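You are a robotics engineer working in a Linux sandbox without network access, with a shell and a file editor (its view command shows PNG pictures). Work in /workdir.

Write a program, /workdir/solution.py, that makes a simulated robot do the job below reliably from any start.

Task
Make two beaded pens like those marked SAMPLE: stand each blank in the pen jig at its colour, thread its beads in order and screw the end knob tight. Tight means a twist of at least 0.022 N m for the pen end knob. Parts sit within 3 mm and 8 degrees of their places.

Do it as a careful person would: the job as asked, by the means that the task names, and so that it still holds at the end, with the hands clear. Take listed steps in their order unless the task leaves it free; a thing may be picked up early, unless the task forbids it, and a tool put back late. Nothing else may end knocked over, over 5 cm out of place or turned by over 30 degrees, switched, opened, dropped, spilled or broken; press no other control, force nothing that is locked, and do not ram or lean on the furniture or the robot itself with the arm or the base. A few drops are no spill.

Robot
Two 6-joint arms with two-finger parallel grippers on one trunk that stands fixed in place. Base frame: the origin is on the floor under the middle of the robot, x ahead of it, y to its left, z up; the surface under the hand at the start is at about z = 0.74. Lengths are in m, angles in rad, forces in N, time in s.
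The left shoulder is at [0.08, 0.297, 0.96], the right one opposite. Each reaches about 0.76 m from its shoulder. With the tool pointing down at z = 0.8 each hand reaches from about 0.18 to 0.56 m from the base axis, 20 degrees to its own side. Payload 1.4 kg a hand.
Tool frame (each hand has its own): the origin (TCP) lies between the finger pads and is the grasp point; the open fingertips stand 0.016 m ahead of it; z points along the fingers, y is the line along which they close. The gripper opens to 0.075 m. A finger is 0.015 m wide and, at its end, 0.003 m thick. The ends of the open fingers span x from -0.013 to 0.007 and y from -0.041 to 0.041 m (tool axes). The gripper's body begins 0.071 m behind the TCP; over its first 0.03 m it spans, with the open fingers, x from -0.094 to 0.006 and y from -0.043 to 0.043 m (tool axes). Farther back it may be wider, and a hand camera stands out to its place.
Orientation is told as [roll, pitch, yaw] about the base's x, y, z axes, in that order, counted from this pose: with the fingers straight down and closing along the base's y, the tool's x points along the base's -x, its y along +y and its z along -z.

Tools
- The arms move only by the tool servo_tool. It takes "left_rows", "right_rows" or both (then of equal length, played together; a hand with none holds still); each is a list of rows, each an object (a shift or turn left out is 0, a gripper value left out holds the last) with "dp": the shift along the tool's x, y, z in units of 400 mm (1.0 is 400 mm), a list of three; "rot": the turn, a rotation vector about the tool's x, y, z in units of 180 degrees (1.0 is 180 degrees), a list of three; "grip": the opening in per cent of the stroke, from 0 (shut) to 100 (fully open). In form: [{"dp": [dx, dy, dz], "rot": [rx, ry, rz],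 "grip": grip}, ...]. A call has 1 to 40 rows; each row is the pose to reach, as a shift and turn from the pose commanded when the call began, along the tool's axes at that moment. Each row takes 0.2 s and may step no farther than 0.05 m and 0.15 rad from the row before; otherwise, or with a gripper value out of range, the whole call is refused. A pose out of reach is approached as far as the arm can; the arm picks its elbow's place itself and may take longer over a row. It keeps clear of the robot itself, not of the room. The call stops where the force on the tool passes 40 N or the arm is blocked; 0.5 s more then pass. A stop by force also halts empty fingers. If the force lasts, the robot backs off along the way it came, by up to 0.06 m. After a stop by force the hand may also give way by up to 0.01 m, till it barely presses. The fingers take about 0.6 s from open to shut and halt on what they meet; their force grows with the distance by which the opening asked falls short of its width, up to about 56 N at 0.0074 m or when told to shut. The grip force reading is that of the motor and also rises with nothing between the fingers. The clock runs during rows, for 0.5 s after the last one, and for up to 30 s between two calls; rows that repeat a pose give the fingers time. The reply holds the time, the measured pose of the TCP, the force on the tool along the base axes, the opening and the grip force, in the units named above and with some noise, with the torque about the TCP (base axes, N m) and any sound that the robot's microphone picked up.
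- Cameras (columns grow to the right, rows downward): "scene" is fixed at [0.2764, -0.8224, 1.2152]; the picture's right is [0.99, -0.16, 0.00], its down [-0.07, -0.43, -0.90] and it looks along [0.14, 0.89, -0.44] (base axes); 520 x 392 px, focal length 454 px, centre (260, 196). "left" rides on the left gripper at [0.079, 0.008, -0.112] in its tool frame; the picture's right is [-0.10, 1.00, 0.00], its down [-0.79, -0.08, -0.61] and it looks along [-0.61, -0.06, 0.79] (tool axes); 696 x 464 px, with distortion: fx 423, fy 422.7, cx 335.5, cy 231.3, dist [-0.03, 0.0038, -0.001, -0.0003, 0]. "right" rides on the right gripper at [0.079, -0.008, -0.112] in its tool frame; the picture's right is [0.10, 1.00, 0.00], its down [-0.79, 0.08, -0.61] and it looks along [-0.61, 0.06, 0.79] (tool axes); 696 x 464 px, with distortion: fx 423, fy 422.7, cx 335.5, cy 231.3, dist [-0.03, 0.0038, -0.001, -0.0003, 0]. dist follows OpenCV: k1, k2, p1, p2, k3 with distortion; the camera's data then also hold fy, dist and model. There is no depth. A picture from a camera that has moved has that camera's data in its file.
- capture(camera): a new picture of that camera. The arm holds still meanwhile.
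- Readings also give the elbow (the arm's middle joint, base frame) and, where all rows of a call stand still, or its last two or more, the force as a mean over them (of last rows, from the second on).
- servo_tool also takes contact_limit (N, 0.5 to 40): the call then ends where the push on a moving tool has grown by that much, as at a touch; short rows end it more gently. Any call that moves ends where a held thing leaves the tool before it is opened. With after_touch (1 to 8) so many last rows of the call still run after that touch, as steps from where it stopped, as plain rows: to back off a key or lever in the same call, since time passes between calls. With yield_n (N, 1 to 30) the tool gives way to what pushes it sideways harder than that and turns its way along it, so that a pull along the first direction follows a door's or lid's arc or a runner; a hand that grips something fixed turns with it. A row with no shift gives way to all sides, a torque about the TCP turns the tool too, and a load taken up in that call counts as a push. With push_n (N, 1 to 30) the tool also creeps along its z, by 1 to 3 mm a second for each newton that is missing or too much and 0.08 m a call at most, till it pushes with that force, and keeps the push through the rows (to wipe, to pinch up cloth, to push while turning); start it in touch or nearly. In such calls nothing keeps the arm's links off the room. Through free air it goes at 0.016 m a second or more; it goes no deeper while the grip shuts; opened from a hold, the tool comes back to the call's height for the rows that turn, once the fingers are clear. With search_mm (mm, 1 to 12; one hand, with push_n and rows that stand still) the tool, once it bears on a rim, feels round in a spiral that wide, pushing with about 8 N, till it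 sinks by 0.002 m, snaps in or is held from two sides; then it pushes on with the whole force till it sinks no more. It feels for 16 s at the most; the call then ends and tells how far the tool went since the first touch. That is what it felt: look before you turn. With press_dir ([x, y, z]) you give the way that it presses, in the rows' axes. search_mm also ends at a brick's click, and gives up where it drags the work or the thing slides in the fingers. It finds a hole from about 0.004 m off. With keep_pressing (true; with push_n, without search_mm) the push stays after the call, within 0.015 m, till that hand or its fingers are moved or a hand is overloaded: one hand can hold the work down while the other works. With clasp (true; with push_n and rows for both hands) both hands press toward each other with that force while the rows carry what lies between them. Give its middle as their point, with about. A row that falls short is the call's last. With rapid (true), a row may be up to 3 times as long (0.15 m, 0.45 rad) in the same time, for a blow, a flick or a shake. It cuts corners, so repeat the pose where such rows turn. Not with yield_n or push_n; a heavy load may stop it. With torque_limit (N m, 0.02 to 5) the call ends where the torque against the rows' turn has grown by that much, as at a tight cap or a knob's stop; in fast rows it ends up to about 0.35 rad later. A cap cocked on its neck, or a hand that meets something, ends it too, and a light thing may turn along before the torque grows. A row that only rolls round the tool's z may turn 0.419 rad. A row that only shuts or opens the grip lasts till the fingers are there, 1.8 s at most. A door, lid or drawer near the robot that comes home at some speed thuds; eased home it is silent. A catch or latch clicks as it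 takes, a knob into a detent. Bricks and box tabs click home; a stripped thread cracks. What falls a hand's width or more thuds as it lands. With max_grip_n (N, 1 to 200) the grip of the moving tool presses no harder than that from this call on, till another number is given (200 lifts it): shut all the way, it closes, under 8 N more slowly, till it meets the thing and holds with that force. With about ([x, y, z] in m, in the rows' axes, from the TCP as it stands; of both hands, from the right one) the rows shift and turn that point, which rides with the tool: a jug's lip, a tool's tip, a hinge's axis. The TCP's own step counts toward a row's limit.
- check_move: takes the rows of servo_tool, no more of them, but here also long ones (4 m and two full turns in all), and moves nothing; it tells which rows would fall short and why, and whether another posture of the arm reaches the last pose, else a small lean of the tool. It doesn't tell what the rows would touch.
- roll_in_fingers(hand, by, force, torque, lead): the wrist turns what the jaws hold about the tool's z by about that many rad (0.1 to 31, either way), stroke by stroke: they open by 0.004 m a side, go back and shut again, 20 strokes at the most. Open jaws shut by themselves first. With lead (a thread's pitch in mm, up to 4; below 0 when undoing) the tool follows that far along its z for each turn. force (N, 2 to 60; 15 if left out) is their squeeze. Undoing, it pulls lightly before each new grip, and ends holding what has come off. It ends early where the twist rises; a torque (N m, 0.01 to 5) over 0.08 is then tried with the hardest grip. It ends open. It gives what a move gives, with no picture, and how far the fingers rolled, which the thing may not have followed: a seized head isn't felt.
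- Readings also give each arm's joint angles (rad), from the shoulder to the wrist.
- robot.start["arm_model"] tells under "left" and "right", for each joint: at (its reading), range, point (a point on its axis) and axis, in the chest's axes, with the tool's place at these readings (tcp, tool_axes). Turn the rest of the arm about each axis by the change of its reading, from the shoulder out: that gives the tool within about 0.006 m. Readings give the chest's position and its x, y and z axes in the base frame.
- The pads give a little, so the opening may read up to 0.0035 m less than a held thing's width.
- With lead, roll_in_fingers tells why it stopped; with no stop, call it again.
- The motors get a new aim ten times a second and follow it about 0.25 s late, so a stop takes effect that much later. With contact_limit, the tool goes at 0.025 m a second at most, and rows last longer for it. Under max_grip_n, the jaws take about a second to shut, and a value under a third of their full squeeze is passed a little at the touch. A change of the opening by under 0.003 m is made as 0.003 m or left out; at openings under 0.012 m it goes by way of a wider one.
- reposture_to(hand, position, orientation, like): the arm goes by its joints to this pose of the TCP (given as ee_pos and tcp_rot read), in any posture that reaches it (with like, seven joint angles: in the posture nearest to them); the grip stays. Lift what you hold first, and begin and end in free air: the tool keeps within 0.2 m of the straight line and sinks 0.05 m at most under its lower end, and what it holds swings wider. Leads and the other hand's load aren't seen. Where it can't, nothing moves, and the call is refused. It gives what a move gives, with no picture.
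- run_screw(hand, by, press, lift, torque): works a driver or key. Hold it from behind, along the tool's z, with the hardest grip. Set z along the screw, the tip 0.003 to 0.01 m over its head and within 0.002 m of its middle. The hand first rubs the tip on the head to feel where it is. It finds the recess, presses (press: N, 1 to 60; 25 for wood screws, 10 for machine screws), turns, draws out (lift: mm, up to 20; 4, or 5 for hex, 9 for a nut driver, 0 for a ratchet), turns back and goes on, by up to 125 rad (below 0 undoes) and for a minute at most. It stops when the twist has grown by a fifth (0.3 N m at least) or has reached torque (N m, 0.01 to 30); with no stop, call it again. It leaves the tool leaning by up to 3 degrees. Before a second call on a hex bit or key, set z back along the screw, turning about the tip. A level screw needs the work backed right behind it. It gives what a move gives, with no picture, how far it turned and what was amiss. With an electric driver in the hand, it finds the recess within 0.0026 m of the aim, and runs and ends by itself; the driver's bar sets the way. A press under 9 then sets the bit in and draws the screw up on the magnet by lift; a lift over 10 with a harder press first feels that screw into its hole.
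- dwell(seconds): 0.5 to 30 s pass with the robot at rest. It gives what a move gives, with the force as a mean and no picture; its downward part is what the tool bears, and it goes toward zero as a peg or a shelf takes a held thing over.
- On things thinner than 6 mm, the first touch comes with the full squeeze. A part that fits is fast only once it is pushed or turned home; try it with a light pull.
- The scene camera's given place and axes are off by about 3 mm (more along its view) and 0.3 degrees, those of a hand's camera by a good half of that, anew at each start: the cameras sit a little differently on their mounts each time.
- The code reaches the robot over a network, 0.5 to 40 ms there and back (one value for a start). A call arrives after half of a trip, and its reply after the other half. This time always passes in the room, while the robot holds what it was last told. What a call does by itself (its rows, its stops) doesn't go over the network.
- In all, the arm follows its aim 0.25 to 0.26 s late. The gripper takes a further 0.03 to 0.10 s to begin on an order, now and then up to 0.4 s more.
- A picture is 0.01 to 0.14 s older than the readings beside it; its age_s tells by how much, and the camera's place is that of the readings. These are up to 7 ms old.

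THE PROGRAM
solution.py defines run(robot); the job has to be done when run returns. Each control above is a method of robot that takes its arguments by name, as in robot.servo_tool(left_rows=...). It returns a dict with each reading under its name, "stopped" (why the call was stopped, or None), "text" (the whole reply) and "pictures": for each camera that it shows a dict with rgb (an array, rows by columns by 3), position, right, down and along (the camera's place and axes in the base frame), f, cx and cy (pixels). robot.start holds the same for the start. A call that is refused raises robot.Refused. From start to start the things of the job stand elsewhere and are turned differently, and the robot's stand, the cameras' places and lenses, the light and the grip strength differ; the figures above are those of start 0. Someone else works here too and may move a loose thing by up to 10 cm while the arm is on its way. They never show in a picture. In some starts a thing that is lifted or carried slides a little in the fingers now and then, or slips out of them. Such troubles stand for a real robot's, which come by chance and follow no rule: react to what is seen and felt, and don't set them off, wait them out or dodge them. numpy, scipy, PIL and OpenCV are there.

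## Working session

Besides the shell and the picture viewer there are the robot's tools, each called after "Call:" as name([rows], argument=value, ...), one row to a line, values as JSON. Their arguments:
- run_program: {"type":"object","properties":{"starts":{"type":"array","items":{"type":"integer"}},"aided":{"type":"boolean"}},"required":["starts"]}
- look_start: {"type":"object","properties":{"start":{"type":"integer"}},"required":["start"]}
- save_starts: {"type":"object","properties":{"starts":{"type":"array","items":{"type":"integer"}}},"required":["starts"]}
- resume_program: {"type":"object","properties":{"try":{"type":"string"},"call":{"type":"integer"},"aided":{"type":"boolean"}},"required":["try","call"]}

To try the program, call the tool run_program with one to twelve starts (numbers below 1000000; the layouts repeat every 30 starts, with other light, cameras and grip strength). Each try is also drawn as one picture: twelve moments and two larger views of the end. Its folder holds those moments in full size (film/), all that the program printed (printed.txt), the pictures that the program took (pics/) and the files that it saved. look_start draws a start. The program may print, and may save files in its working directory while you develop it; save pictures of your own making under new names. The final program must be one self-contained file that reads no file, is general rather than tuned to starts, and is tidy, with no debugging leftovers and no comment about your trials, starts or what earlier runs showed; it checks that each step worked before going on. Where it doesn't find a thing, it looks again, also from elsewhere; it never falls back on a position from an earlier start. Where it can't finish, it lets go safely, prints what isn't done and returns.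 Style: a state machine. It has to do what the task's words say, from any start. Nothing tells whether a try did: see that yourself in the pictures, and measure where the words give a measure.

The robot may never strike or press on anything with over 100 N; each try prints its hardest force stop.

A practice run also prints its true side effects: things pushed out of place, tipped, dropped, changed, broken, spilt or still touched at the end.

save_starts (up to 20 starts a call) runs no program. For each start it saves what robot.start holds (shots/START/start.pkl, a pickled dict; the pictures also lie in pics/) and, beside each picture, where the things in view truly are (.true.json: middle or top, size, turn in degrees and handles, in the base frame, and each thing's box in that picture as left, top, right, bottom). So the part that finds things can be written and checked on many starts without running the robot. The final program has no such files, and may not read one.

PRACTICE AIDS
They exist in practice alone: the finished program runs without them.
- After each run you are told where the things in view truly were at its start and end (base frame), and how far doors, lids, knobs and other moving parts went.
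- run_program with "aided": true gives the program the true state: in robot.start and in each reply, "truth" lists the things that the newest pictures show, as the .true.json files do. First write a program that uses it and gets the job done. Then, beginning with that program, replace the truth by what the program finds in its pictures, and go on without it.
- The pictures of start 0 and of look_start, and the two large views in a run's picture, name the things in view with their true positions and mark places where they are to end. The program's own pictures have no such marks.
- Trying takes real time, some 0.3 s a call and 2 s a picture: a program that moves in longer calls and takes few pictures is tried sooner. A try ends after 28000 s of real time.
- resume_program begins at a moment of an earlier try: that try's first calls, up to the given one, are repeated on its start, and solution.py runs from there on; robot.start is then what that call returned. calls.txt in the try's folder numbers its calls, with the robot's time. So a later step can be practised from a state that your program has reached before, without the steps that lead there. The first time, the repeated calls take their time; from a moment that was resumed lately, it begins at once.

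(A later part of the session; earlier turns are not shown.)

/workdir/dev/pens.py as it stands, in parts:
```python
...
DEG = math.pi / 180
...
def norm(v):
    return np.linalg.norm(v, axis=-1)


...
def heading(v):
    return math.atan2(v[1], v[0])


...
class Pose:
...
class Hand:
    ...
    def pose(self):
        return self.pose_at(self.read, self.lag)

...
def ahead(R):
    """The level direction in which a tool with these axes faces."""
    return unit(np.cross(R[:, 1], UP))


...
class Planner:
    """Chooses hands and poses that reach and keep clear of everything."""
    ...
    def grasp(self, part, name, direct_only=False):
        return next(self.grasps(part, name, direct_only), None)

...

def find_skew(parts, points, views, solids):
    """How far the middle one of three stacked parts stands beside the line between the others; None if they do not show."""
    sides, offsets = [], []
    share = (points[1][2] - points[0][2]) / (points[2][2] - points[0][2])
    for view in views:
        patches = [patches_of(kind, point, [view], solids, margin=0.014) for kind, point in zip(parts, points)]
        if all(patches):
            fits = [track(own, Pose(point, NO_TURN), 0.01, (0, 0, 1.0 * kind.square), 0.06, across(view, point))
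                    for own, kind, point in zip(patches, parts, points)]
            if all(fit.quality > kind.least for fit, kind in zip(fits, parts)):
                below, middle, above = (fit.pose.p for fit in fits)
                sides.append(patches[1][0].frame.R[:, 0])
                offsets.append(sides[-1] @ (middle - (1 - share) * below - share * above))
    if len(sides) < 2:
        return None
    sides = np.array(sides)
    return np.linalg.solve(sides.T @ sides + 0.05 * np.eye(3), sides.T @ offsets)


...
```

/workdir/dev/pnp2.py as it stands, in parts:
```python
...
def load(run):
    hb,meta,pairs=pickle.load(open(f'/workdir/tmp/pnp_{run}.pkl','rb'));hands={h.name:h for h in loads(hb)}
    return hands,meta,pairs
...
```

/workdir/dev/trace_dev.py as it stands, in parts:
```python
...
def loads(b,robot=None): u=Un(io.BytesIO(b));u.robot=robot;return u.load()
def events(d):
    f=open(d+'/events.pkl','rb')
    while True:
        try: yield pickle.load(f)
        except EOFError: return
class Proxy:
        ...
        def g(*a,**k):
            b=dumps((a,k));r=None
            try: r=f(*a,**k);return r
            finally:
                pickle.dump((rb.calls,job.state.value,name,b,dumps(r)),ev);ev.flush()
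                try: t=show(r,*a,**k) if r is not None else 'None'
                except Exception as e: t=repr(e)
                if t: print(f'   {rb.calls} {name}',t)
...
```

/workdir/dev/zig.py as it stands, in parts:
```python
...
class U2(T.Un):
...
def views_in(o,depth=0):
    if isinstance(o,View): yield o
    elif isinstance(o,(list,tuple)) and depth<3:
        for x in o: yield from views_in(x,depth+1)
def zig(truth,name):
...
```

Call:
run_program(starts=[150,151,152,153,154,155,156,177], aided=true)

```text
start 150: the program ran to its end; ended at 1667 s after 1118 calls; force stops 0; side effects: none; picture: runs/083_start150/film.png
truly, at the start (base frame, m): pink pen blank middle [0.628, 0.148, 0.827], turned -69.0 degrees; cream ball bead middle [0.507, -0.273, 0.756], turned -90.0 degrees; gold spacer bead middle [0.331, -0.286, 0.744], turned -99.0 degrees; red book bead middle [0.427, 0.199, 0.759], turned -85.0 degrees; gold spacer bead middle [0.435, -0.091, 0.744], turned 151.0 degrees; pink ball bead middle [0.433, 0.034, 0.748], turned 176.0 degrees; teal pen blank middle [0.606, 0.204, 0.827], turned -69.0 degrees; purple cube bead middle [0.431, 0.153, 0.755], turned -85.0 degrees; yellow daisy bead middle [0.397, -0.357, 0.745], turned 22.0 degrees; white barrel bead middle [0.39, -0.192, 0.75], turned 99.0 degrees; gold spacer bead middle [0.447, -0.168, 0.752], turned 131.0 degrees; green ball bead middle [0.623, 0.038, 0.748], turned 132.0 degrees; pen end knob middle [0.423, 0.244, 0.756], turned -85.0 degrees; pen end knob middle [0.383, 0.149, 0.756], turned -85.0 degrees; blue ball bead middle [0.375, 0.24, 0.756], turned -85.0 degrees; bead board middle [0.405, 0.174, 0.746], turned -85.0 degrees
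truly, at the end (base frame, m): pink pen blank middle [0.497, -0.006, 0.828], turned -124.0 degrees; cream ball bead middle [0.496, -0.006, 0.842], turned -73.0 degrees; gold spacer bead middle [0.495, -0.075, 0.884], turned -76.0 degrees; red book bead middle [0.496, -0.007, 0.869], turned -125.0 degrees; gold spacer bead middle [0.496, -0.007, 0.884], turned 154.0 degrees; pink ball bead middle [0.496, -0.007, 0.896], turned -169.0 degrees; teal pen blank middle [0.497, -0.075, 0.828], turned -59.0 degrees; purple cube bead middle [0.497, -0.074, 0.841], turned -123.0 degrees; yellow daisy bead middle [0.496, -0.075, 0.854], turned 58.0 degrees; white barrel bead middle [0.496, -0.075, 0.869], turned 104.0 degrees; gold spacer bead middle [0.496, -0.007, 0.854], turned 160.0 degrees; green ball bead middle [0.495, -0.075, 0.896], turned 113.0 degrees; pen end knob middle [0.495, -0.074, 0.913], turned -52.0 degrees; pen end knob middle [0.496, -0.007, 0.913], turned -55.0 degrees; blue ball bead middle [0.374, 0.239, 0.756], turned -85.0 degrees; letter f block middle [0.453, 0.335, 0.752], turned -95.0 degrees

SUM calls 1118 t 1667 real 2278 pens {'pink': 6, 'teal': 6} tight {'pink', 'teal'} setbacks []

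start 151: the program ran to its end; ended at 1736 s after 1157 calls; force stops 0; side effects: none; picture: runs/083_start151/film.png
truly, at the start (base frame, m): pink pen blank middle [0.64, 0.003, 0.827], turned -89.0 degrees; cream ball bead middle [0.47, -0.26, 0.749], turned 15.0 degrees; gold spacer bead middle [0.368, -0.295, 0.752], turned -36.0 degrees; red book bead middle [0.543, 0.109, 0.751], turned 36.0 degrees; gold spacer bead middle [0.604, -0.115, 0.744], turned 174.0 degrees; pink ball bead middle [0.434, -0.049, 0.748], turned -141.0 degrees; teal pen blank middle [0.639, 0.063, 0.827], turned -89.0 degrees; purple cube bead middle [0.446, 0.069, 0.755], turned 180.0 degrees; yellow daisy bead middle [0.534, -0.414, 0.745], turned -87.0 degrees; white barrel bead middle [0.551, -0.202, 0.75], turned -9.0 degrees; gold spacer bead middle [0.355, -0.149, 0.752], turned 22.0 degrees; green ball bead middle [0.508, 0.036, 0.748], turned -17.0 degrees; pen end knob middle [0.546, 0.071, 0.748], turned -146.0 degrees; pen end knob middle [0.389, 0.086, 0.756], turned -82.0 degrees; blue ball bead middle [0.376, 0.178, 0.756], turned -82.0 degrees; bead board middle [0.41, 0.112, 0.746], turned -82.0 degrees
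truly, at the end (base frame, m): pink pen blank middle [0.497, -0.056, 0.828], turned -98.0 degrees; cream ball bead middle [0.497, -0.056, 0.842], turned 152.0 degrees; gold spacer bead middle [0.496, -0.057, 0.884], turned -6.0 degrees; red book bead middle [0.496, -0.057, 0.869], turned 48.0 degrees; gold spacer bead middle [0.496, -0.057, 0.854], turned -177.0 degrees; pink ball bead middle [0.495, -0.057, 0.896], turned -143.0 degrees; teal pen blank middle [0.497, -0.125, 0.828], turned -90.0 degrees; purple cube bead middle [0.497, -0.126, 0.841], turned 110.0 degrees; yellow daisy bead middle [0.497, -0.126, 0.854], turned -56.0 degrees; white barrel bead middle [0.496, -0.126, 0.869], turned 1.0 degrees; gold spacer bead middle [0.496, -0.126, 0.884], turned 12.0 degrees; green ball bead middle [0.496, -0.126, 0.896], turned -34.0 degrees; pen end knob middle [0.496, -0.125, 0.913], turned -111.0 degrees; pen end knob middle [0.496, -0.057, 0.913], turned -50.0 degrees; orange cube bead middle [0.362, -0.232, 0.755], turned -93.0 degrees; letter l block middle [0.453, 0.345, 0.752], turned -94.0 degrees

SUM calls 1157 t 1736 real 2376 pens {'pink': 6, 'teal': 6} tight {'teal', 'pink'} setbacks []

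start 152: the program ran to its end; ended at 1974 s after 1308 calls; force stops 0; side effects: none; picture: runs/083_start152/film.png
truly, at the start (base frame, m): pink pen blank middle [0.625, 0.035, 0.827], turned -98.0 degrees; cream ball bead middle [0.554, -0.321, 0.748], turned 37.0 degrees; gold spacer bead middle [0.435, -0.388, 0.752], turned 98.0 degrees; red book bead middle [0.491, 0.168, 0.759], turned -96.0 degrees; gold spacer bead middle [0.539, -0.193, 0.744], turned -177.0 degrees; pink ball bead middle [0.415, -0.002, 0.748], turned -96.0 degrees; teal pen blank middle [0.633, 0.094, 0.827], turned -98.0 degrees; purple cube bead middle [0.515, 0.106, 0.752], turned 38.0 degrees; yellow daisy bead middle [0.495, -0.497, 0.745], turned 49.0 degrees; white barrel bead middle [0.365, -0.292, 0.758], turned 70.0 degrees; gold spacer bead middle [0.368, -0.339, 0.752], turned -131.0 degrees; green ball bead middle [0.48, 0.076, 0.756], turned -96.0 degrees; pen end knob middle [0.496, 0.213, 0.756], turned -96.0 degrees; pen end knob middle [0.438, 0.127, 0.756], turned -96.0 degrees; letter r block middle [0.453, 0.405, 0.752], turned -85.0 degrees; letter l block middle [0.453, 0.345, 0.752], turned -94.0 degrees
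truly, at the end (base frame, m): pink pen blank middle [0.497, -0.054, 0.828], turned -169.0 degrees; cream ball bead middle [0.496, -0.055, 0.842], turned 6.0 degrees; gold spacer bead middle [0.498, -0.059, 0.884], turned 72.0 degrees; red book bead middle [0.495, -0.054, 0.869], turned 133.0 degrees; gold spacer bead middle [0.495, -0.054, 0.854], turned 107.0 degrees; pink ball bead middle [0.494, -0.054, 0.896], turned 115.0 degrees; teal pen blank middle [0.497, -0.125, 0.828], turned -104.0 degrees; purple cube bead middle [0.497, -0.126, 0.841], turned 8.0 degrees; yellow daisy bead middle [0.497, -0.126, 0.854], turned 87.0 degrees; white barrel bead middle [0.497, -0.126, 0.869], turned 87.0 degrees; gold spacer bead middle [0.497, -0.126, 0.884], turned -143.0 degrees; green ball bead middle [0.496, -0.126, 0.896], turned -122.0 degrees; pen end knob middle [0.494, -0.054, 0.913], turned -119.0 degrees; pen end knob middle [0.497, -0.126, 0.913], turned -67.0 degrees; orange cube bead middle [0.399, -0.361, 0.755], turned -52.0 degrees; bead board middle [0.404, -0.328, 0.746], turned -52.0 degrees

SUM calls 1308 t 1974 real 4166 pens {'pink': 6, 'teal': 6} tight {'pink', 'teal'} setbacks []

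start 153: the program ran to its end; ended at 1774 s after 1157 calls; force stops 0; side effects: none; picture: runs/083_start153/film.png
truly, at the start (base frame, m): pink pen blank middle [0.666, 0.026, 0.827], turned -75.0 degrees; cream ball bead middle [0.389, -0.317, 0.756], turned -106.0 degrees; gold spacer bead middle [0.53, -0.37, 0.744], turned -114.0 degrees; red book bead middle [0.459, 0.084, 0.759], turned -132.0 degrees; gold spacer bead middle [0.592, -0.18, 0.744], turned -117.0 degrees; pink ball bead middle [0.348, -0.112, 0.748], turned -3.0 degrees; teal pen blank middle [0.65, 0.084, 0.827], turned -75.0 degrees; purple cube bead middle [0.421, 0.068, 0.755], turned 174.0 degrees; yellow daisy bead middle [0.538, -0.423, 0.745], turned -56.0 degrees; white barrel bead middle [0.372, -0.205, 0.758], turned 65.0 degrees; gold spacer bead middle [0.358, -0.249, 0.752], turned 179.0 degrees; green ball bead middle [0.486, -0.036, 0.748], turned -66.0 degrees; pen end knob middle [0.485, 0.134, 0.756], turned 132.0 degrees; pen end knob middle [0.374, 0.062, 0.756], turned 117.0 degrees; blue ball bead middle [0.423, 0.157, 0.756], turned -105.0 degrees; bead board middle [0.429, 0.084, 0.746], turned -105.0 degrees
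truly, at the end (base frame, m): pink pen blank middle [0.498, -0.106, 0.828], turned -82.0 degrees; cream ball bead middle [0.499, -0.106, 0.842], turned -83.0 degrees; gold spacer bead middle [0.495, -0.175, 0.884], turned -93.0 degrees; red book bead middle [0.499, -0.107, 0.869], turned 173.0 degrees; gold spacer bead middle [0.498, -0.106, 0.854], turned -102.0 degrees; pink ball bead middle [0.498, -0.108, 0.896], turned -119.0 degrees; teal pen blank middle [0.497, -0.175, 0.828], turned -79.0 degrees; purple cube bead middle [0.496, -0.175, 0.841], turned 98.0 degrees; yellow daisy bead middle [0.496, -0.175, 0.854], turned -54.0 degrees; white barrel bead middle [0.496, -0.175, 0.869], turned 44.0 degrees; gold spacer bead middle [0.498, -0.108, 0.884], turned 155.0 degrees; green ball bead middle [0.495, -0.175, 0.896], turned -43.0 degrees; pen end knob middle [0.495, -0.175, 0.913], turned 155.0 degrees; pen end knob middle [0.498, -0.107, 0.913], turned 143.0 degrees; orange cube bead middle [0.343, -0.303, 0.755], turned -106.0 degrees; bead board middle [0.373, -0.288, 0.746], turned -106.0 degrees

SUM calls 1157 t 1774 real 2524 pens {'pink': 6, 'teal': 6} tight {'pink', 'teal'} setbacks []

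start 154: the program ran to its end; ended at 1529 s after 1133 calls; force stops 0; side effects: none; picture: runs/083_start154/film.png
truly, at the start (base frame, m): pink pen blank middle [0.669, 0.016, 0.827], turned -90.0 degrees; cream ball bead middle [0.479, -0.351, 0.748], turned -167.0 degrees; gold spacer bead middle [0.387, -0.251, 0.752], turned -69.0 degrees; red book bead middle [0.547, 0.19, 0.751], turned 151.0 degrees; gold spacer bead middle [0.634, -0.061, 0.744], turned -39.0 degrees; pink ball bead middle [0.377, -0.011, 0.748], turned 175.0 degrees; teal pen blank middle [0.669, 0.076, 0.827], turned -90.0 degrees; purple cube bead middle [0.512, 0.099, 0.747], turned -95.0 degrees; yellow daisy bead middle [0.59, -0.35, 0.745], turned 135.0 degrees; white barrel bead middle [0.491, -0.164, 0.75], turned -12.0 degrees; gold spacer bead middle [0.354, -0.165, 0.752], turned -69.0 degrees; pen end knob middle [0.427, 0.272, 0.756], turned -76.0 degrees; pen end knob middle [0.402, 0.171, 0.756], turned -76.0 degrees; orange cube bead middle [0.37, -0.208, 0.755], turned -69.0 degrees; bead board middle [0.385, -0.178, 0.746], turned -69.0 degrees; blue ball bead middle [0.381, 0.261, 0.756], turned -76.0 degrees
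truly, at the end (base frame, m): pink pen blank middle [0.497, -0.006, 0.828], turned -99.0 degrees; cream ball bead middle [0.496, -0.005, 0.842], turned -127.0 degrees; gold spacer bead middle [0.498, -0.075, 0.884], turned -22.0 degrees; red book bead middle [0.495, -0.006, 0.869], turned 144.0 degrees; gold spacer bead middle [0.496, -0.006, 0.854], turned -35.0 degrees; pink ball bead middle [0.494, -0.006, 0.896], turned 163.0 degrees; teal pen blank middle [0.497, -0.075, 0.828], turned -69.0 degrees; purple cube bead middle [0.497, -0.075, 0.841], turned -124.0 degrees; yellow daisy bead middle [0.497, -0.075, 0.854], turned 171.0 degrees; white barrel bead middle [0.497, -0.076, 0.869], turned -5.0 degrees; gold spacer bead middle [0.495, -0.006, 0.884], turned -55.0 degrees; green ball bead middle [0.598, -0.013, 0.748], turned 8.0 degrees; pen end knob middle [0.495, -0.006, 0.913], turned -28.0 degrees; orange cube bead middle [0.37, -0.208, 0.755], turned -69.0 degrees; letter f block middle [0.453, 0.335, 0.752], turned -95.0 degrees; letter l block middle [0.453, 0.395, 0.752], turned -94.0 degrees
pick: the fingers cannot get at the green ball
pick: the fingers cannot get at the green ball
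pick: the fingers cannot get at the green ball
pick: the fingers cannot get at the green ball
pick: the fingers cannot get at the green ball
SUM calls 1133 t 1529 real 1944 pens {'pink': 6, 'teal': 4} tight {'pink'} setbacks ["600:pick('teal', 4)", "662:pick('teal', 4)", "724:pick('teal', 4)", "786:pick('teal', 4)", "848:pick('teal', 4)"]

start 155: the program ran to its end; ended at 1829 s after 1225 calls; force stops 0; side effects: none; picture: runs/083_start155/film.png
truly, at the start (base frame, m): pink pen blank middle [0.686, 0.018, 0.827], turned -77.0 degrees; cream ball bead middle [0.507, -0.323, 0.756], turned -90.0 degrees; gold spacer bead middle [0.426, -0.446, 0.744], turned 28.0 degrees; red book bead middle [0.498, 0.12, 0.749], turned 137.0 degrees; gold spacer bead middle [0.593, -0.18, 0.744], turned 55.0 degrees; pink ball bead middle [0.393, 0.007, 0.748], turned 147.0 degrees; teal pen blank middle [0.673, 0.077, 0.827], turned -77.0 degrees; purple cube bead middle [0.442, 0.115, 0.755], turned -110.0 degrees; yellow daisy bead middle [0.649, -0.378, 0.745], turned 109.0 degrees; white barrel bead middle [0.341, -0.261, 0.75], turned -56.0 degrees; gold spacer bead middle [0.416, -0.276, 0.744], turned 148.0 degrees; green ball bead middle [0.604, 0.031, 0.748], turned 135.0 degrees; pen end knob middle [0.483, 0.191, 0.756], turned 90.0 degrees; pen end knob middle [0.397, 0.131, 0.756], turned -110.0 degrees; blue ball bead middle [0.429, 0.218, 0.756], turned -110.0 degrees; bead board middle [0.427, 0.145, 0.746], turned -110.0 degrees
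truly, at the end (base frame, m): pink pen blank middle [0.497, -0.056, 0.828], turned -79.0 degrees; cream ball bead middle [0.496, -0.057, 0.842], turned -69.0 degrees; gold spacer bead middle [0.497, -0.125, 0.884], turned 66.0 degrees; red book bead middle [0.497, -0.057, 0.869], turned 131.0 degrees; gold spacer bead middle [0.497, -0.057, 0.854], turned 79.0 degrees; pink ball bead middle [0.496, -0.058, 0.896], turned 129.0 degrees; teal pen blank middle [0.497, -0.125, 0.828], turned -50.0 degrees; purple cube bead middle [0.498, -0.125, 0.842], turned -168.0 degrees; yellow daisy bead middle [0.498, -0.126, 0.854], turned 141.0 degrees; white barrel bead middle [0.497, -0.126, 0.869], turned -46.0 degrees; gold spacer bead middle [0.496, -0.057, 0.884], turned 173.0 degrees; green ball bead middle [0.497, -0.125, 0.896], turned 130.0 degrees; pen end knob middle [0.496, -0.126, 0.913], turned 164.0 degrees; pen end knob middle [0.495, -0.058, 0.913], turned -61.0 degrees; orange cube bead middle [0.459, -0.323, 0.755], turned -90.0 degrees; letter l block middle [0.453, 0.345, 0.752], turned -94.0 degrees

SUM calls 1225 t 1828 real 2469 pens {'pink': 6, 'teal': 6} tight {'pink', 'teal'} setbacks ["259:set_down('pink', 2)", "917:set_down('teal', 5)"]

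start 156: the program ran to its end; ended at 1811 s after 1205 calls; force stops 0; side effects: none; picture: runs/083_start156/film.png
truly, at the start (base frame, m): pink pen blank middle [0.695, -0.084, 0.827], turned -76.0 degrees; cream ball bead middle [0.588, -0.38, 0.748], turned -10.0 degrees; gold spacer bead middle [0.388, -0.445, 0.752], turned -100.0 degrees; red book bead middle [0.538, 0.093, 0.749], turned 160.0 degrees; gold spacer bead middle [0.399, -0.149, 0.744], turned 86.0 degrees; pink ball bead middle [0.322, -0.098, 0.748], turned 62.0 degrees; teal pen blank middle [0.68, -0.026, 0.827], turned -76.0 degrees; purple cube bead middle [0.592, -0.03, 0.747], turned -79.0 degrees; yellow daisy bead middle [0.539, -0.484, 0.745], turned -133.0 degrees; white barrel bead middle [0.334, -0.228, 0.75], turned -78.0 degrees; gold spacer bead middle [0.43, -0.353, 0.752], turned 29.0 degrees; green ball bead middle [0.518, -0.002, 0.756], turned 116.0 degrees; pen end knob middle [0.492, 0.135, 0.756], turned -88.0 degrees; pen end knob middle [0.472, 0.015, 0.756], turned 148.0 degrees; blue ball bead middle [0.444, 0.133, 0.756], turned -88.0 degrees; bead board middle [0.471, 0.065, 0.746], turned -88.0 degrees
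truly, at the end (base frame, m): pink pen blank middle [0.497, -0.106, 0.828], turned -79.0 degrees; cream ball bead middle [0.497, -0.107, 0.842], turned 17.0 degrees; gold spacer bead middle [0.495, -0.177, 0.884], turned -30.0 degrees; red book bead middle [0.495, -0.107, 0.869], turned -5.0 degrees; gold spacer bead middle [0.496, -0.107, 0.854], turned 77.0 degrees; pink ball bead middle [0.495, -0.108, 0.896], turned 40.0 degrees; teal pen blank middle [0.497, -0.176, 0.828], turned -100.0 degrees; purple cube bead middle [0.496, -0.176, 0.841], turned -83.0 degrees; yellow daisy bead middle [0.496, -0.177, 0.854], turned -107.0 degrees; white barrel bead middle [0.495, -0.177, 0.869], turned -83.0 degrees; gold spacer bead middle [0.495, -0.107, 0.884], turned 61.0 degrees; green ball bead middle [0.494, -0.177, 0.896], turned 83.0 degrees; pen end knob middle [0.495, -0.177, 0.913], turned -66.0 degrees; pen end knob middle [0.495, -0.108, 0.913], turned -169.0 degrees; orange cube bead middle [0.395, -0.4, 0.755], turned -100.0 degrees; bead board middle [0.422, -0.382, 0.746], turned -100.0 degrees
pick: the gold spacer is no longer where it was
SUM calls 1205 t 1811 real 2436 pens {'pink': 6, 'teal': 6} tight {'teal', 'pink'} setbacks ["262:set_down('pink', 2)", "409:pick('teal', 3)"]

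start 177: the program ran to its end; ended at 1859 s after 1228 calls; force stops 0; side effects: none; picture: runs/083_start177/film.png
truly, at the start (base frame, m): pink pen blank middle [0.677, 0.014, 0.827], turned -63.0 degrees; cream ball bead middle [0.583, -0.277, 0.748], turned 33.0 degrees; gold spacer bead middle [0.395, -0.488, 0.744], turned 44.0 degrees; red book bead middle [0.486, 0.131, 0.759], turned -83.0 degrees; gold spacer bead middle [0.507, -0.281, 0.752], turned -90.0 degrees; pink ball bead middle [0.443, -0.031, 0.748], turned 22.0 degrees; teal pen blank middle [0.649, 0.068, 0.827], turned -63.0 degrees; purple cube bead middle [0.51, 0.081, 0.755], turned 71.0 degrees; yellow daisy bead middle [0.565, -0.468, 0.745], turned 10.0 degrees; white barrel bead middle [0.344, -0.299, 0.75], turned -156.0 degrees; gold spacer bead middle [0.483, -0.325, 0.752], turned -9.0 degrees; green ball bead middle [0.582, -0.091, 0.748], turned -16.0 degrees; pen end knob middle [0.491, 0.18, 0.756], turned -152.0 degrees; pen end knob middle [0.452, 0.071, 0.756], turned -77.0 degrees; letter r block middle [0.453, 0.355, 0.752], turned -85.0 degrees; letter l block middle [0.453, 0.295, 0.752], turned -94.0 degrees
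truly, at the end (base frame, m): pink pen blank middle [0.497, -0.105, 0.828], turned -74.0 degrees; cream ball bead middle [0.496, -0.105, 0.842], turned 49.0 degrees; gold spacer bead middle [0.5, -0.175, 0.884], turned 95.0 degrees; red book bead middle [0.496, -0.105, 0.869], turned -138.0 degrees; gold spacer bead middle [0.496, -0.105, 0.854], turned -125.0 degrees; pink ball bead middle [0.495, -0.105, 0.896], turned 10.0 degrees; teal pen blank middle [0.499, -0.175, 0.828], turned -72.0 degrees; purple cube bead middle [0.5, -0.175, 0.841], turned 23.0 degrees; yellow daisy bead middle [0.5, -0.175, 0.854], turned 47.0 degrees; white barrel bead middle [0.5, -0.175, 0.869], turned -143.0 degrees; gold spacer bead middle [0.495, -0.105, 0.884], turned 9.0 degrees; green ball bead middle [0.501, -0.175, 0.896], turned -77.0 degrees; pen end knob middle [0.501, -0.175, 0.913], turned -122.0 degrees; pen end knob middle [0.495, -0.105, 0.913], turned -44.0 degrees; orange cube bead middle [0.459, -0.373, 0.755], turned -90.0 degrees; bead board middle [0.482, -0.35, 0.746], turned -90.0 degrees

SUM calls 1228 t 1858 real 2490 pens {'pink': 6, 'teal': 6} tight {'teal', 'pink'} setbacks ["958:set_down('teal', 5)"]
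```

```bash
cd /workdir; grep -h find_skew runs/083_start*/log.txt | cut -c1-80 | awk '{printf "%s; ", $0} END {print ""}' | sed 's/  */ /g; s/find_skew//g'; python dev/zig.py 083; grep -E "^==|skew| grip " runs/083_start152/log.txt | sed -n '/start_knob/,$p' | cut -c1-100
```

```text
 755  n3 [ 0.6 -0.7 0. ] |0.9| true [ 0. -0.6]; 872  n3 [ 1.1 -0.6 -0. ] |1.3| true [-0. 0.]; 952  n3 [-0.4 0.2 0. ] |0.4| true [-1. 0.]; 1116  n3 [-1.1 -0.5 0. ] |1.2| true [-0. -0.4]; 720  n3 [-0. 0.1 -0. ] |0.2| true [0.4 0. ]; 873  n3 [-0.2 -0.5 0. ] |0.5| true [-1. 0.]; 958  n3 [ 2.1 -4.2 0. ] |4.7| true [0. 0.]; 978  n3 [ 0. 0.9 -0. ] |0.9| true [0. 0.4]; 1155  n3 [-0.4 0. 0. ] |0.4| true [-0. -0.4]; 797  n3 [-1. 0.7 0. ] |1.2| true [-1.2 0.9]; 920  n3 [-1.5 1.5 0. ] |2.2| true [-0.8 2.4]; 940  n3 [-1.3 1.9 -0. ] |2.3| true [-0.8 3. ]; 960  n3 [-1.3 1.9 -0. ] |2.3| true [-1.8 2.9]; 979  n3 [-1.1 2.1 -0. ] |2.3| true [-2.4 3. ]; 998  n3 [-1.2 2.1 -0. ] |2.4| true [-1.4 2.6]; 1018  n3 [-1.4 2.1 -0. ] |2.5| true [-1.3 3.5]; 1063  n3 [-2. 2.1 -0. ] |2.9| true [-1.8 2.5]; 1133  n3 [ 0.3 -0. -0. ] |0.3| true [ 1. -0.4]; 1306  n3 [-0.4 0.3 0. ] |0.5| true [-1. 0.]; 721  n3 [ 0.7 0.1 -0. ] |0.7| true [0. 0.]; 866  n3 [ 0.3 -0.5 0. ] |0.5| true [-0. -0.4]; 944  n3 [ 0.8 -2.7 0. ] |2.8| true [0. 0.]; 962  n3 [ 0.1 0.3 -0. ] |0.3| true [0.4 0.4]; 1155  n3 [-0.4 -0. 0. ] |0.4| true [-0. 0.]; 1006  n3 [ 1. 0.1 -0. ] |1.0| true [0.4 0. ]; 1131  n3 [ 0.2 -0.4 0. ] |0.4| true [-1. 0.]; 778  n3 [-0.6 -1.4 0. ] |1.5| true [0. 0.]; 895  n3 [ 0.2 -0.5 0. ] |0.5| true [ 0.4 -0.6]; 1030  n3 [ 1. -1.6 0. ] |1.9| true [ 1. -0.6]; 1050  n3 [-0.4 -0.6 0. ] |0.7| true [ 0. -0.6]; 1223  n3 [ 0.1 0.2 -0. ] |0.2| true [0.4 0.4]; 822  n3 [ 0.8 -0.5 -0. ] |0.9| true [ 0. -1.]; 943  n3 [ 0. -0.8 0. ] |0.8| true [-0.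 -0.6]; 1027  n3 [ 0.3 -0.3 0. ] |0.4| true [0. 0.]; 1203  n3 [-0.2 -0.6 0. ] |0.6| true [-1. 0.]; 811  n3 [-0.1 1. -0. ] |1.0| true [0. 0.]; 936  n3 [-0.1 -0.1 0. ] |0.1| true [-0. 0.]; 1049  n3 [-0.6 0.7 -0. ] |0.9| true [0.6 0.6]; 1226  n3 [-0. -0.1 0. ] |0.1| true [0.6 0. ]; 
083_start152 pink 53 first (778, 'test_knob') 2.3 ('gold spacer bead', 1) last (1306, 'review') 6.1 end (1306, 'review') 6.1
16 1
== 741 start_knob ('pink', 5) t865 real855
== 776 test_knob ('pink', 5) t904 real930
== 786 review ('pink', 6) t914 real959
   797 find_skew n3 [-1.   0.7  0. ] |1.2| true [-1.2  0.9]
== 797 tighten ('pink', 6) t932 real1006
   805 grip 11.2 F23.7 z804.4
== 908 review ('pink', 6) t1249 real2014
   920 find_skew n3 [-1.5  1.5  0. ] |2.2| true [-0.8  2.4]
== 920 straighten ('pink', 6) t1268 real2046
   928 grip 16.6 F33.0 z895.6
== 930 review ('pink', 6) t1282 real2070
   940 find_skew n3 [-1.3  1.9 -0. ] |2.3| true [-0.8  3. ]
== 940 straighten ('pink', 6) t1296 real2094
   948 grip 16.4 F33.5 z896.0
== 950 review ('pink', 6) t1311 real2119
   960 find_skew n3 [-1.3  1.9 -0. ] |2.3| true [-1.8  2.9]
== 960 straighten ('pink', 6) t1324 real2143
   967 grip 16.4 F33.7 z896.6
== 969 review ('pink', 6) t1337 real2166
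   979 find_skew n3 [-1.1  2.1 -0. ] |2.3| true [-2.4  3. ]
== 979 straighten ('pink', 6) t1351 real2191
   986 grip 16.7 F37.1 z895.9
== 988 review ('pink', 6) t1364 real2212
   998 find_skew n3 [-1.2  2.1 -0. ] |2.4| true [-1.4  2.6]
== 998 straighten ('pink', 6) t1377 real2242
   1006 grip 16.6 F33.9 z896.9
== 1008 review ('pink', 6) t1392 real2274
   1018 find_skew n3 [-1.4  2.1 -0. ] |2.5| true [-1.3  3.5]
== 1018 tighten ('pink', 6) t1405 real2310
   1028 grip 11.0 F24.4 z801.7
== 1051 review ('pink', 6) t1450 real2456
   1063 find_skew n3 [-2.   2.1 -0. ] |2.9| true [-1.8  2.5]
== 1063 inspect ('teal', 5) t1470 real2493
== 1071 pick ('teal', 5) t1481 real2514
   1086 grip 13.3 F15.2 z756.8
== 1088 start_knob ('teal', 5) t1502 real2555
== 1114 test_knob ('teal', 5) t1533 real2621
== 1124 review ('teal', 6) t1543 real2646
   1133 find_skew n3 [ 0.3 -0.  -0. ] |0.3| true [ 1.  -0.4]
== 1133 tighten ('teal', 6) t1555 real2667
   1143 grip 11.0 F24.2 z803.5
== 1294 review ('teal', 6) t1951 real4122
   1306 find_skew n3 [-0.4  0.3  0. ] |0.5| true [-1.  0.]
== 1306 finish ('teal', 6) t1970 real4158
Not done: the top bead of the pink pen sits askew.
```

```bash
cd /workdir; sed -n '/== 5[89][0-9] inspect/,/== 66[0-9] recover/p' runs/083_start154/log.txt | cut -c1-150 | head -30; sed -n '/^class Planner/,/def squeezing/p' src/70_plan.py
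```

```text
== 592 inspect ('teal', 4) t694 real765
   600 locate green ball q2.06 at[545.5 -22.  746.7] tilt0 e[ 0.5 -1.  -1.3] T0
== 600 pick ('teal', 4) t703 real772
pick: the fingers cannot get at the green ball
== 600 recover ('teal', 4) t703 real780
   609 shows_part teal 3 True
== 609 survey ('teal', 4) t720 real789
   654 find_loose None
== 654 inspect ('teal', 4) t755 real836
   662 locate green ball q2.05 at[545.7 -21.5 746.6] tilt0 e[ 0.7 -0.5 -1.4] T0
== 662 pick ('teal', 4) t777 real846
pick: the fingers cannot get at the green ball
== 662 recover ('teal', 4) t777 real854
class Planner:
    """Chooses hands and poses that reach and keep clear of everything."""

    def __init__(self, rig, scene):
        self.rig, self.scene = rig, scene

    def resting(self, hand):
        other = self.rig.other(hand)
        return other.spheres(other.rest, FULL_GAP)

    def delivery(self, hand, pitch, name, kind, hold):
        """The merit of the best way to bring a part to its pen at this pitch, and the tool's axes; None if there is none."""
        low = STANDING + hold if kind.blank else TIP + kind.height / 2 - (0.004 if kind is KNOB else 0.02)
        points = [self.scene.on_axis(name, low + rise) for rise in (0.075 if kind.blank else 0.045, 0)]
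        space = self.scene.space(name) if kind.blank else Space(self.scene.tall_solids(name))
        found = headings(hand, pitch, points, space, 0.036, self.resting(hand))
        if not found:
            return None
        if kind is not KNOB:
            yaw = max(found, key=found.get)
            return found[yaw], attitude(yaw, pitch)
        first, last = longest_stroke(list(found))
        return (min(first - last, 1.6) + 0.3 * found[first], attitude(first, pitch)) if first - last > 0.9 else None

    def facing(self, hand, held, name):
        """The tool's axes for bringing a part, as it is held, to its pen; None if it has to be grasped anew."""
        x, y, z = held.axis
        pitch = math.atan2(-x, -z)
        if abs(y) > 0.25 or not PITCHES[0] - 0.1 < pitch < PITCHES[-1] + 0.1:
            return None
        best = self.delivery(hand, pitch, name, held.kind, held.pose.local(GRIP)[2])

    @staticmethod
    def closing_axes(part):
        """The directions across the bore along which the fingers can close on a part."""
        if part.kind.square:
            axes = [sign * part.pose.R[:, i] for i in (0, 1) for sign in (-1, 1)]
        else:
            flat = unit(np.cross(part.axis, UP + [1e-3, 0, 0]))
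            axes = [rot_exp(turn * part.axis) @ flat for turn in np.arange(0, 360, 10) * DEG]
        return [axis for axis in axes if abs(axis[2]) < 0.45]

    def direct_options(self, part, name):
        """Grasps with which the part can go straight to its pen, each with its merit."""
        deliveries = {}
        for y, end, pitch in itertools.product(self.closing_axes(part), part.kind.bores or (-1,), PITCHES):
            up = -end * part.axis
            R = np.array([np.cross(y, up), y, up]).T @ attitude(0, pitch)
            for hand, hold in itertools.product(self.rig.hands, BLANK_HOLDS if part.kind.blank else (0,)):
                option = self.option(hand, part, R, hold, end)
                if option:
                    key = hand, pitch, name, part.kind, hold
                    if key not in deliveries:
                        deliveries[key] = self.delivery(*key)
                    if deliveries[key]:
                        yield option[0] + deliveries[key][0], dataclasses.replace(option[1], delivery=deliveries[key][1])

    def any_options(self, part):
        """All grasps that may lift the part, each with its merit."""
        axes = self.closing_axes(part)
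        if part.kind.points is BALL:
            axes = [attitude(turn * DEG, 0, roll * DEG)[:, 1] for turn in range(0, 360, 15) for roll in (0, -13, 13, -24, 24)]
        elif abs(part.axis[2]) < 0.6 and not part.kind.blank:
            axes += [part.axis, -part.axis]
        for y, pitch, hand in itertools.product(axes, np.arange(-30, 61, 5) * DEG, self.rig.hands):
            forward = unit(np.cross(y, UP))
            option = self.option(hand, part, np.array([forward, y, np.cross(forward, y)]).T @ attitude(0, pitch), 0, -1)
            if option:
                yield option

    def option(self, hand, part, R, hold, end):
        """A grasp and its merit, if it is within reach."""
        pose = holding(hold * part.axis, R)
        q = hand.solve(pose.shifted(part.pose.p)) if R[2, 2] < -0.15 else None
        if q is None or hand.freedom(q) < 0.08:
            return None
        if part.kind.blank and pose.local(BLANK_TIP * part.axis)[2] < -0.05:
            return None
        on_rod = hold > BLANK_COLLAR
        width = 0.003 if on_rod else np.ptp(part.kind.points @ part.pose.R.T @ R[:, 1])
        pitch = math.atan2(R[:, 2] @ ahead(R), -R[2, 2])
        merit = (2 * min(hand.freedom(q), 0.35) - 200 * hand.strain(q) - 2 * abs(R[2, 1]) - 15 * hold
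                 - 0.5 * abs(pitch - (1.0 if part.kind.blank and part.upright else 0.45))
                 - 0.15 * abs(wrap(heading(ahead(R)) - heading(part.pose.p - hand.base))))
        return merit, Grasp(hand, pose, width, end, None)

    def fit_in(self, grasp, part, space, slack, stretch, strain):
        """The grasp, raised or drawn back till the open fingers have slack all round; None if they would lose their hold first."""
        hand, R = grasp.hand, grasp.pose.R
        corners = part.kind.points @ part.pose.R.T
        reach = corners @ R[:, 1]
        touch = 0.0 if part.kind.points is BALL else corners[reach > reach.max() - 0.5 * MM, 2].max()
        most = 2 * MM if part.kind.blank and part.upright else touch + stretch
        gap = grasp.width + 2 * slack + (0.016 if part.kind.blank else 0.004)
        origin = self.scene.seat(part)
        joints = [hand.joints_for(grasp.pose.shifted(origin + rise * UP), 0.06) for rise in (0, lift_of(part))]
        if any(q is None or hand.strain(q) > strain for q in joints):
            return None
        spheres = hand.spheres(joints[0], gap)
        spheres[:, 3] += 4 * MM * (spheres[:, 3] > 0.0095)
        if separation(spheres, self.resting(hand)) < 0.02 or space.clearance(hand.spheres(joints[1], gap)) < 0:
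            return None
        spheres = spheres[(space.distances(spheres).min(1) < 0.008) | (spheres[:, 2] - spheres[:, 3] < TABLE + 0.002)]
        shaken = np.vstack([spheres + np.r_[slack * rot_z(turn) @ ahead(R), 0] for turn in np.arange(4) * 90 * DEG])
        for back in (0, 2 * MM, 4 * MM) if grasp.delivery is None else (0,):
            for rise in np.arange(4 * MM if part.kind.square else MM, most + 1e-6, 0.8 * MM):
                shift = rise * UP - back * ahead(R)
                if max((touch * UP - shift) @ R[:, ::2] + [MM, 0]) > stretch:
                    break
                if not len(shaken) or space.clearance(shaken + np.r_[shift, 0]) > 0.4 * MM:
                    return dataclasses.replace(grasp, pose=grasp.pose.shifted(shift), gap=gap, slack=slack)
        return None

    def in_sight(self, grasp, part):
        eye = (grasp.pose @ grasp.hand.mount).p + 0.02 * UP
        beam = np.c_[part.pose.p + np.linspace(0.2, 0.9, 15)[:, None] * eye, np.full(15, 0.004)]
        return Space(self.scene.tall_solids(part)).clearance(beam, False) > 0

    def grasps(self, part, name, direct_only=False):
        """Unlike grasps of a part, the best first."""
        space = self.scene.space(part)
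        ranked, found = {}, []
        for direct, *limits in GRADES:
            if not direct and (direct_only or part.kind.blank and part.upright):
                continue
            if direct not in ranked:
                options = self.direct_options(part, name) if direct else self.any_options(part)
                ranked[direct] = [grasp for _, grasp in
                                  sorted(options, key=lambda option: -option[0] - 0.8 * self.in_sight(option[1], part))]
            for grasp in ranked[direct]:
                if all(old.hand is not grasp.hand or norm(rot_log(old.pose.R.T @ grasp.pose.R)) > 0.5 for old in found):
                    grasp = self.fit_in(grasp, part, space, *np.multiply(limits, MM))
                    if grasp:
                        found.append(grasp)
                        yield grasp

    def grasp(self, part, name, direct_only=False):
        return next(self.grasps(part, name, direct_only), None)

    def hemmed_in(self, part, name, recipes):
        """Whether the finished pens would leave the fingers too little room for a part, and less than there is now."""
        if min(norm(level(part.pose.p - hole)) for hole in self.scene.holes.values()) > 0.2:
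            return False
        finished = copy.copy(self.scene)
        finished.pens = {name: recipe[:-1] for name, recipe in recipes.items()}
        later = Planner(self.rig, finished).grasp(part, name)
        if later and later.slack > 2 * MM:
            return False
        now = self.grasp(part, name)
        return bool(now) and (not later or later.slack < now.slack)

    def set_down(self, hand, held, name):
        """A tool pose that rests the held part on a free spot, if possible so that it can go to its pen from there."""
        space = self.scene.space()
        spots = np.array([(x, y, TABLE + 0.002, 0) for x in np.arange(0.3, 0.46, 0.015) for y in np.arange(-0.2, 0.21, 0.02)])
        worth = np.minimum(space.distances(spots).min(1), 0.06) - 0.15 * norm(spots[:, :2] - [0.35, 0])
        tool = hand.pose
        part = tool @ held.pose
        ups = [] if held.kind.square else [unit(np.cross(part.R[:, 2], np.cross(part.R[:, 2], tool.R[:, 2])))]
        if not held.kind.blank:
            ups += [UP] + [sign * part.R[:, i] for sign in (-1, 1) for i in ((0, 1, 2) if held.kind.square else (2,))]
        options = []
        for up in ups:
            for spot, turn in itertools.product(spots[np.argsort(-worth)[:30:6], :2], np.arange(0, 360, 20) * DEG):
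                R = rot_z(turn) @ swing(up, UP) @ part.R
                placed = Part(held.kind, Pose(np.r_[spot, TABLE - (held.kind.points @ R[2]).min()], R), quality=2.0)
                pose = placed.pose @ held.pose.inverse()
                joints = [hand.joints_for(pose.shifted(rise * UP), 0.1) for rise in (0.004, 0.06)]
                if all(q is not None for q in joints):
                    spheres = hand.spheres(joints[0], 0.04, loaded=True)
                    room = min(space.clearance(spheres, False), separation(spheres, self.resting(hand)) - 0.02)
                    drop = max(0.0, -Space().clearance(hand.spheres(joints[0], 0.04)))
                    if room > 0.006 and drop < 0.012:
                        merit = (placed.upright - 2 * held.kind.unsteadiness(R[None])[0] + 20 * min(room, 0.03)
                                 + min(hand.freedom(joints[0]), 0.4) - 400 * drop)
                        options.append((merit, pose.shifted(drop * UP), placed))
        if not options:
            raise Setback(f'no free spot for the {held.kind.name}')
        options.sort(key=lambda option: -option[0])
        good = (option for option in options[:36:3] if self.grasp(option[2], name, direct_only=True))
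        return next(good, options[0])[1:]

    def squeezing(self, name, centre, way):
```

```bash
cd /workdir; cat > tmp/q1.py <<'EOF'
import sys;sys.path.insert(0,'dev')
from trace_dev import *
import zig,glob
run='runs/083_start154';last=None
for call,state,name,b,r in events(run):
    try: a,k=zig.U2(io.BytesIO(b)).load()
    except Exception: continue
    for v in zig.views_in(a):
        for t in getattr(v,'truth',[]):
            if 'green' in t['name'] and (last is None or norm(np.array(t['centre'])-last)>.003):
                last=np.array(t['centre']);print(v.call,state,last*1e3)
for f in sorted(glob.glob(run+'/ck/*_choose.pkl'),key=lambda f:int(f.split('/')[-1].split('_')[0]))[:1]:
    job,c=loads(open(f,'rb').read());print(c,[(p.kind.name,np.round(p.pose.p*1e3).tolist(),round(p.quality,2)) for p in job.scene.parts if 'green' in p.kind.name],len(job.errands))
    print(job.scene.fixtures)
EOF
python tmp/q1.py; grep -E "^==" runs/083_start154/log.txt | awk '{printf "%s %s%s%s; ", $2,$3,$4,$5}' | tr -d "'" | cut -c1-1500; sed -n '/^GRADES/,/^$/p' src/70_plan.py; ls runs/083_start154/film | head -20
```

```text
15 survey [545. -21. 748.]
1125 review [598. -13. 748.]
57 [('green ball', [543.0, -14.0, 751.0], np.float64(0.89))] 0
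[Solid(x=np.float64(0.648536818559638), y=np.float64(-0.17627144063029815), low=0.74, high=0.925, radius=0.012, length=0.0, width=0.0, yaw=0.0), Solid(x=np.float64(0.6487524129896161), y=np.float64(-0.2465274265075022), low=0.74, high=0.925, radius=0.012, length=0.0, width=0.0, yaw=0.0), Solid(x=np.float64(0.49789913828989796), y=np.float64(-0.04099069468762559), low=0.74, high=0.79, radius=0, length=0.13, width=0.06, yaw=1.576474719583597), Solid(x=np.float64(0.49789913828989796), y=np.float64(-0.04099069468762559), low=0.74, high=0.743, radius=0, length=0.17, width=0.02, yaw=1.576474719583597), Solid(x=np.float64(0.6486446157746271), y=np.float64(-0.21139943356890017), low=0.74, high=0.785, radius=0, length=0.13, width=0.06, yaw=1.5738650155414229), Solid(x=np.float64(0.6486446157746271), y=np.float64(-0.21139943356890017), low=0.74, high=0.743, radius=0, length=0.17, width=0.02, yaw=1.5738650155414229)]
0 surveyNonet0; 57 inspect(pink,-1); 65 pick(pink,-1); 83 stand(pink,-1); 102 inspect(teal,-1); 110 pick(teal,-1); 124 stand(teal,-1); 148 inspect(pink,0); 156 pick(pink,0); 169 thread(pink,0); 202 inspect(pink,1); 210 pick(pink,1); 225 thread(pink,1); 254 inspect(pink,2); 262 pick(pink,2); 278 thread(pink,2); 301 inspect(pink,3); 309 pick(pink,3); 322 thread(pink,3); 362 inspect(pink,4); 370 pick(pink,4); 383 thread(pink,4); 409 inspect(teal,0); 417 pick(teal,0); 432 thread(teal,0); 461 inspect(teal,1); 469 pick(teal,1); 484 thread(teal,1); 506 inspect(teal,2); 514 pick(teal,2); 527 thread(teal,2); 547 inspect(teal,3); 555 pick(teal,3); 567 thread(teal,3); 592 inspect(teal,4); 600 pick(teal,4); 600 recover(teal,4); 609 survey(teal,4); 654 inspect(teal,4); 662 pick(teal,4); 662 recover(teal,4); 671 survey(teal,4); 716 inspect(teal,4); 724 pick(teal,4); 724 recover(teal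,4); 733 survey(teal,4); 778 inspect(teal,4); 786 pick(teal,4); 786 recover(teal,4); 795 survey(teal,4); 840 inspect(teal,4); 848 pick(teal,4); 848 recover(teal,4); 857 survey(teal,4); 902 inspect(pink,5); 910 pick(pink,5); 926 start_knob(pink,5); 987 test_knob(pink,5); 997 review(pink,6); 1006 tighten(pink,6); 1119 review(pink,6); 1131 finish(pink,6); 
GRADES = ((True, 5, 3, 8), (True, 3, 3, 8), (False, 4, 3, 8), (True, 4, 3, 99), (False, 4, 3, 99),
          (True, 1.5, 4.5, 99), (False, 1.5, 4.5, 99), (True, 0.3, 6, 99), (False, 0.3, 6, 99))
YAW_STEP = 7 * DEG
BACK_OFF = 0.04

00_0s.png
01_61s.png
02_131s.png
03_188s.png
04_265s.png
05_367s.png
06_511s.png
07_701s.png
08_969s.png
09_1132s.png
10_1327s.png
11_1529s.png
```

```bash
cd /workdir; cat > tmp/q2.py <<'EOF'
import sys;sys.path.insert(0,'dev')
from trace_dev import *
job,c=loads(open('runs/083_start154/ck/57_choose.pkl','rb').read())
part=[p for p in job.scene.parts if 'green' in p.kind.name][0]
def show(g): return g and f'{g.hand.name} slack{g.slack*1e3:.1f} direct{g.delivery is not None} yaw{heading(ahead(g.pose.R))/DEG:.0f}'
for p in (part.pose.p.copy(),np.array([.5455,-.022,.7467]),np.array([.545,-.021,.748])):
    part.pose=Pose(p,part.pose.R)
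    out=[]
    for pens in ({}, {n:[] for n in job.recipes}, {n:r[:-1] for n,r in job.recipes.items()}):
        f=copy.copy(job.scene);f.pens=pens;t=time.time();out.append(show(Planner(job.rig,f).grasp(part,'teal')))
    print(p*1e3,out,'%.1f'%(time.time()-t))
EOF
python tmp/q2.py; for r in runs/*_start4 runs/*_start34 runs/*_start64 runs/*_start124; do [ -f $r/log.txt ] && echo $r $(grep -m1 "locate green" $r/log.txt | cut -c1-90); done; sed -n '/def find_loose/,/def find_holder/p;/def locate(/,/def locate_blank/p' src/60*
```

```text
[542.6 -13.9 750.9] ['right slack0.3 directFalse yaw15', 'left slack0.3 directFalse yaw-0', 'left slack0.3 directFalse yaw-0'] 8.2
[545.5 -22.  746.7] ['right slack0.3 directFalse yaw0', None, None] 7.1
[545. -21. 748.] ['right slack0.3 directFalse yaw0', None, None] 8.1
runs/028_start4 335 locate green ball q2.21 at[545.1 -20.9 745.7] tilt0 e[ 0.1 0.1 -2.3] T0
runs/049_start34 63 locate green ball q2.16 at[545.9 -21. 746.7] tilt0 e[ 0.9 -0. -1.3] T0
runs/055_start64 63 locate green ball q2.28 at[545.1 -20.7 745.9] tilt0 e[ 0.1 0.3 -2.1] T0
    def find_loose(self, views):
        """Make the list of loose things anew."""
        self.holder, self.boards, self.clutter, self.parts = [], [], [], []
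        self.find_holder(views)
        self.find_lying_blanks(views)
        low = mosaic(views, RIM, self.tall_solids())
        self.find_boards(BOARD.colour.likeness(low), views)
        layers = [evened(layer) for layer in (low, *(mosaic(views, z, self.tall_solids()) for z in (TABLE + 0.006, FELT + 0.012)))]
        found = []
        for kind in BEADS + [KNOB]:
            response = np.max([blobs(kind.colour.likeness(layer)) for layer in layers[:2 + (kind is KNOB)]], 0)
            for place in peaks(response, 18 if kind is GOLD else 10, 0.18):
                found.append(self.locate(kind, np.r_[place, self.supports(np.r_[place, 0])[0] + kind.height / 2], views))
        found = distinct(found)
        glaring = [part for part in found if part.kind in PALE and part.quality < 1.3]
        self.parts += distinct(found + [self.locate(GOLD, part.pose.p, views) for part in glaring])       # it may mirror a lamp
        known = footprint(self.tall_solids() + self.boards + [s for part in self.parts for s in part.solids], 0.008)
        odd = (low[..., 2] > 0) & ~known & ((low[..., 1] > 0.25) | (abs(low[..., 2] - 105) > 60))
        odd = cv2.morphologyEx(cv2.morphologyEx(np.uint8(odd), cv2.MORPH_CLOSE, np.ones((3, 3))), cv2.MORPH_OPEN, np.ones((4, 4)))
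        labels, count = ndimage.label(odd)
        for label in range(1, count + 1):
            solid = Solid.around(np.c_[GRID[labels == label], np.full((labels == label).sum(), TABLE)])
            solid.high += 0.026 if min(solid.length, solid.width) < 0.045 else 0.15
            self.clutter.append(solid)

    def find_holder(self, views):
    def locate(self, kind, point, views):
        """The part of this kind that rests near a point, however it lies; None if the pictures show none."""
        patches = patches_of(kind, point, views, self.tall_solids())
        if not patches:
            return None
        supports = self.supports(point)

        def doubt(positions, rotations):
            lowest = positions[:, 2] + (rotations[:, 2] @ kind.points.T).min(1)
            return (0.012 * (abs(lowest[:, None] - supports).min(1) / MM) ** 2
                    + (0.2 if len(supports) == 1 else 0.08) * kind.unsteadiness(rotations))

        def resting(place, R):
            return [Pose(np.r_[place[:2], support - (kind.points @ R[2]).min()], R) for support in supports]

        turns = np.arange(0, 180, 15) * DEG if kind.square else (0,)
        guesses = [pose for guess in scatter(point, 0.005, 0.0025, turns) for pose in resting(guess.p, guess.R)]
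        best = forgiving(patches, fit_pose(patches, guesses, 1.5 * MM * np.eye(3), (0, 0, 0.12 * kind.square), doubt))
        close = np.mean([patch.close for patch in patches])
        if best.quality < (0.1 if close >= 0.5 else 0.4):
            return None
        guesses = [pose for R in ANY_WAY[::len(supports)] for pose in resting(best.pose.p, R)]
        if kind.ribbed and close >= 0.5:
            lying = scatter((point + best.pose.p) / 2, 0.005, 0.0025, np.arange(0, 360, 20) * DEG)
            guesses += [pose for guess in lying for pose in resting(guess.p, guess.R @ rot_y(90 * DEG))]
        turn = (0.15, 0.15, 0.15 * kind.square)
        tilted = forgiving(patches, fit_pose(patches, guesses, 1.5 * MM * np.eye(3), turn, doubt, 12, 8))
        if tilted.score > best.score + 0.09 and not Part(kind, tilted.pose).upright:
            best = tilted
        quality = best.quality * min(1.0, 0.55 + 0.25 * best.seen * len(patches))
        return Part(kind, best.pose, quality) if quality > (0.45 + 0.4 * close if kind is KNOB else 0.7 + 0.22 * close) else None

    def locate_blank(self, guess, views):
```

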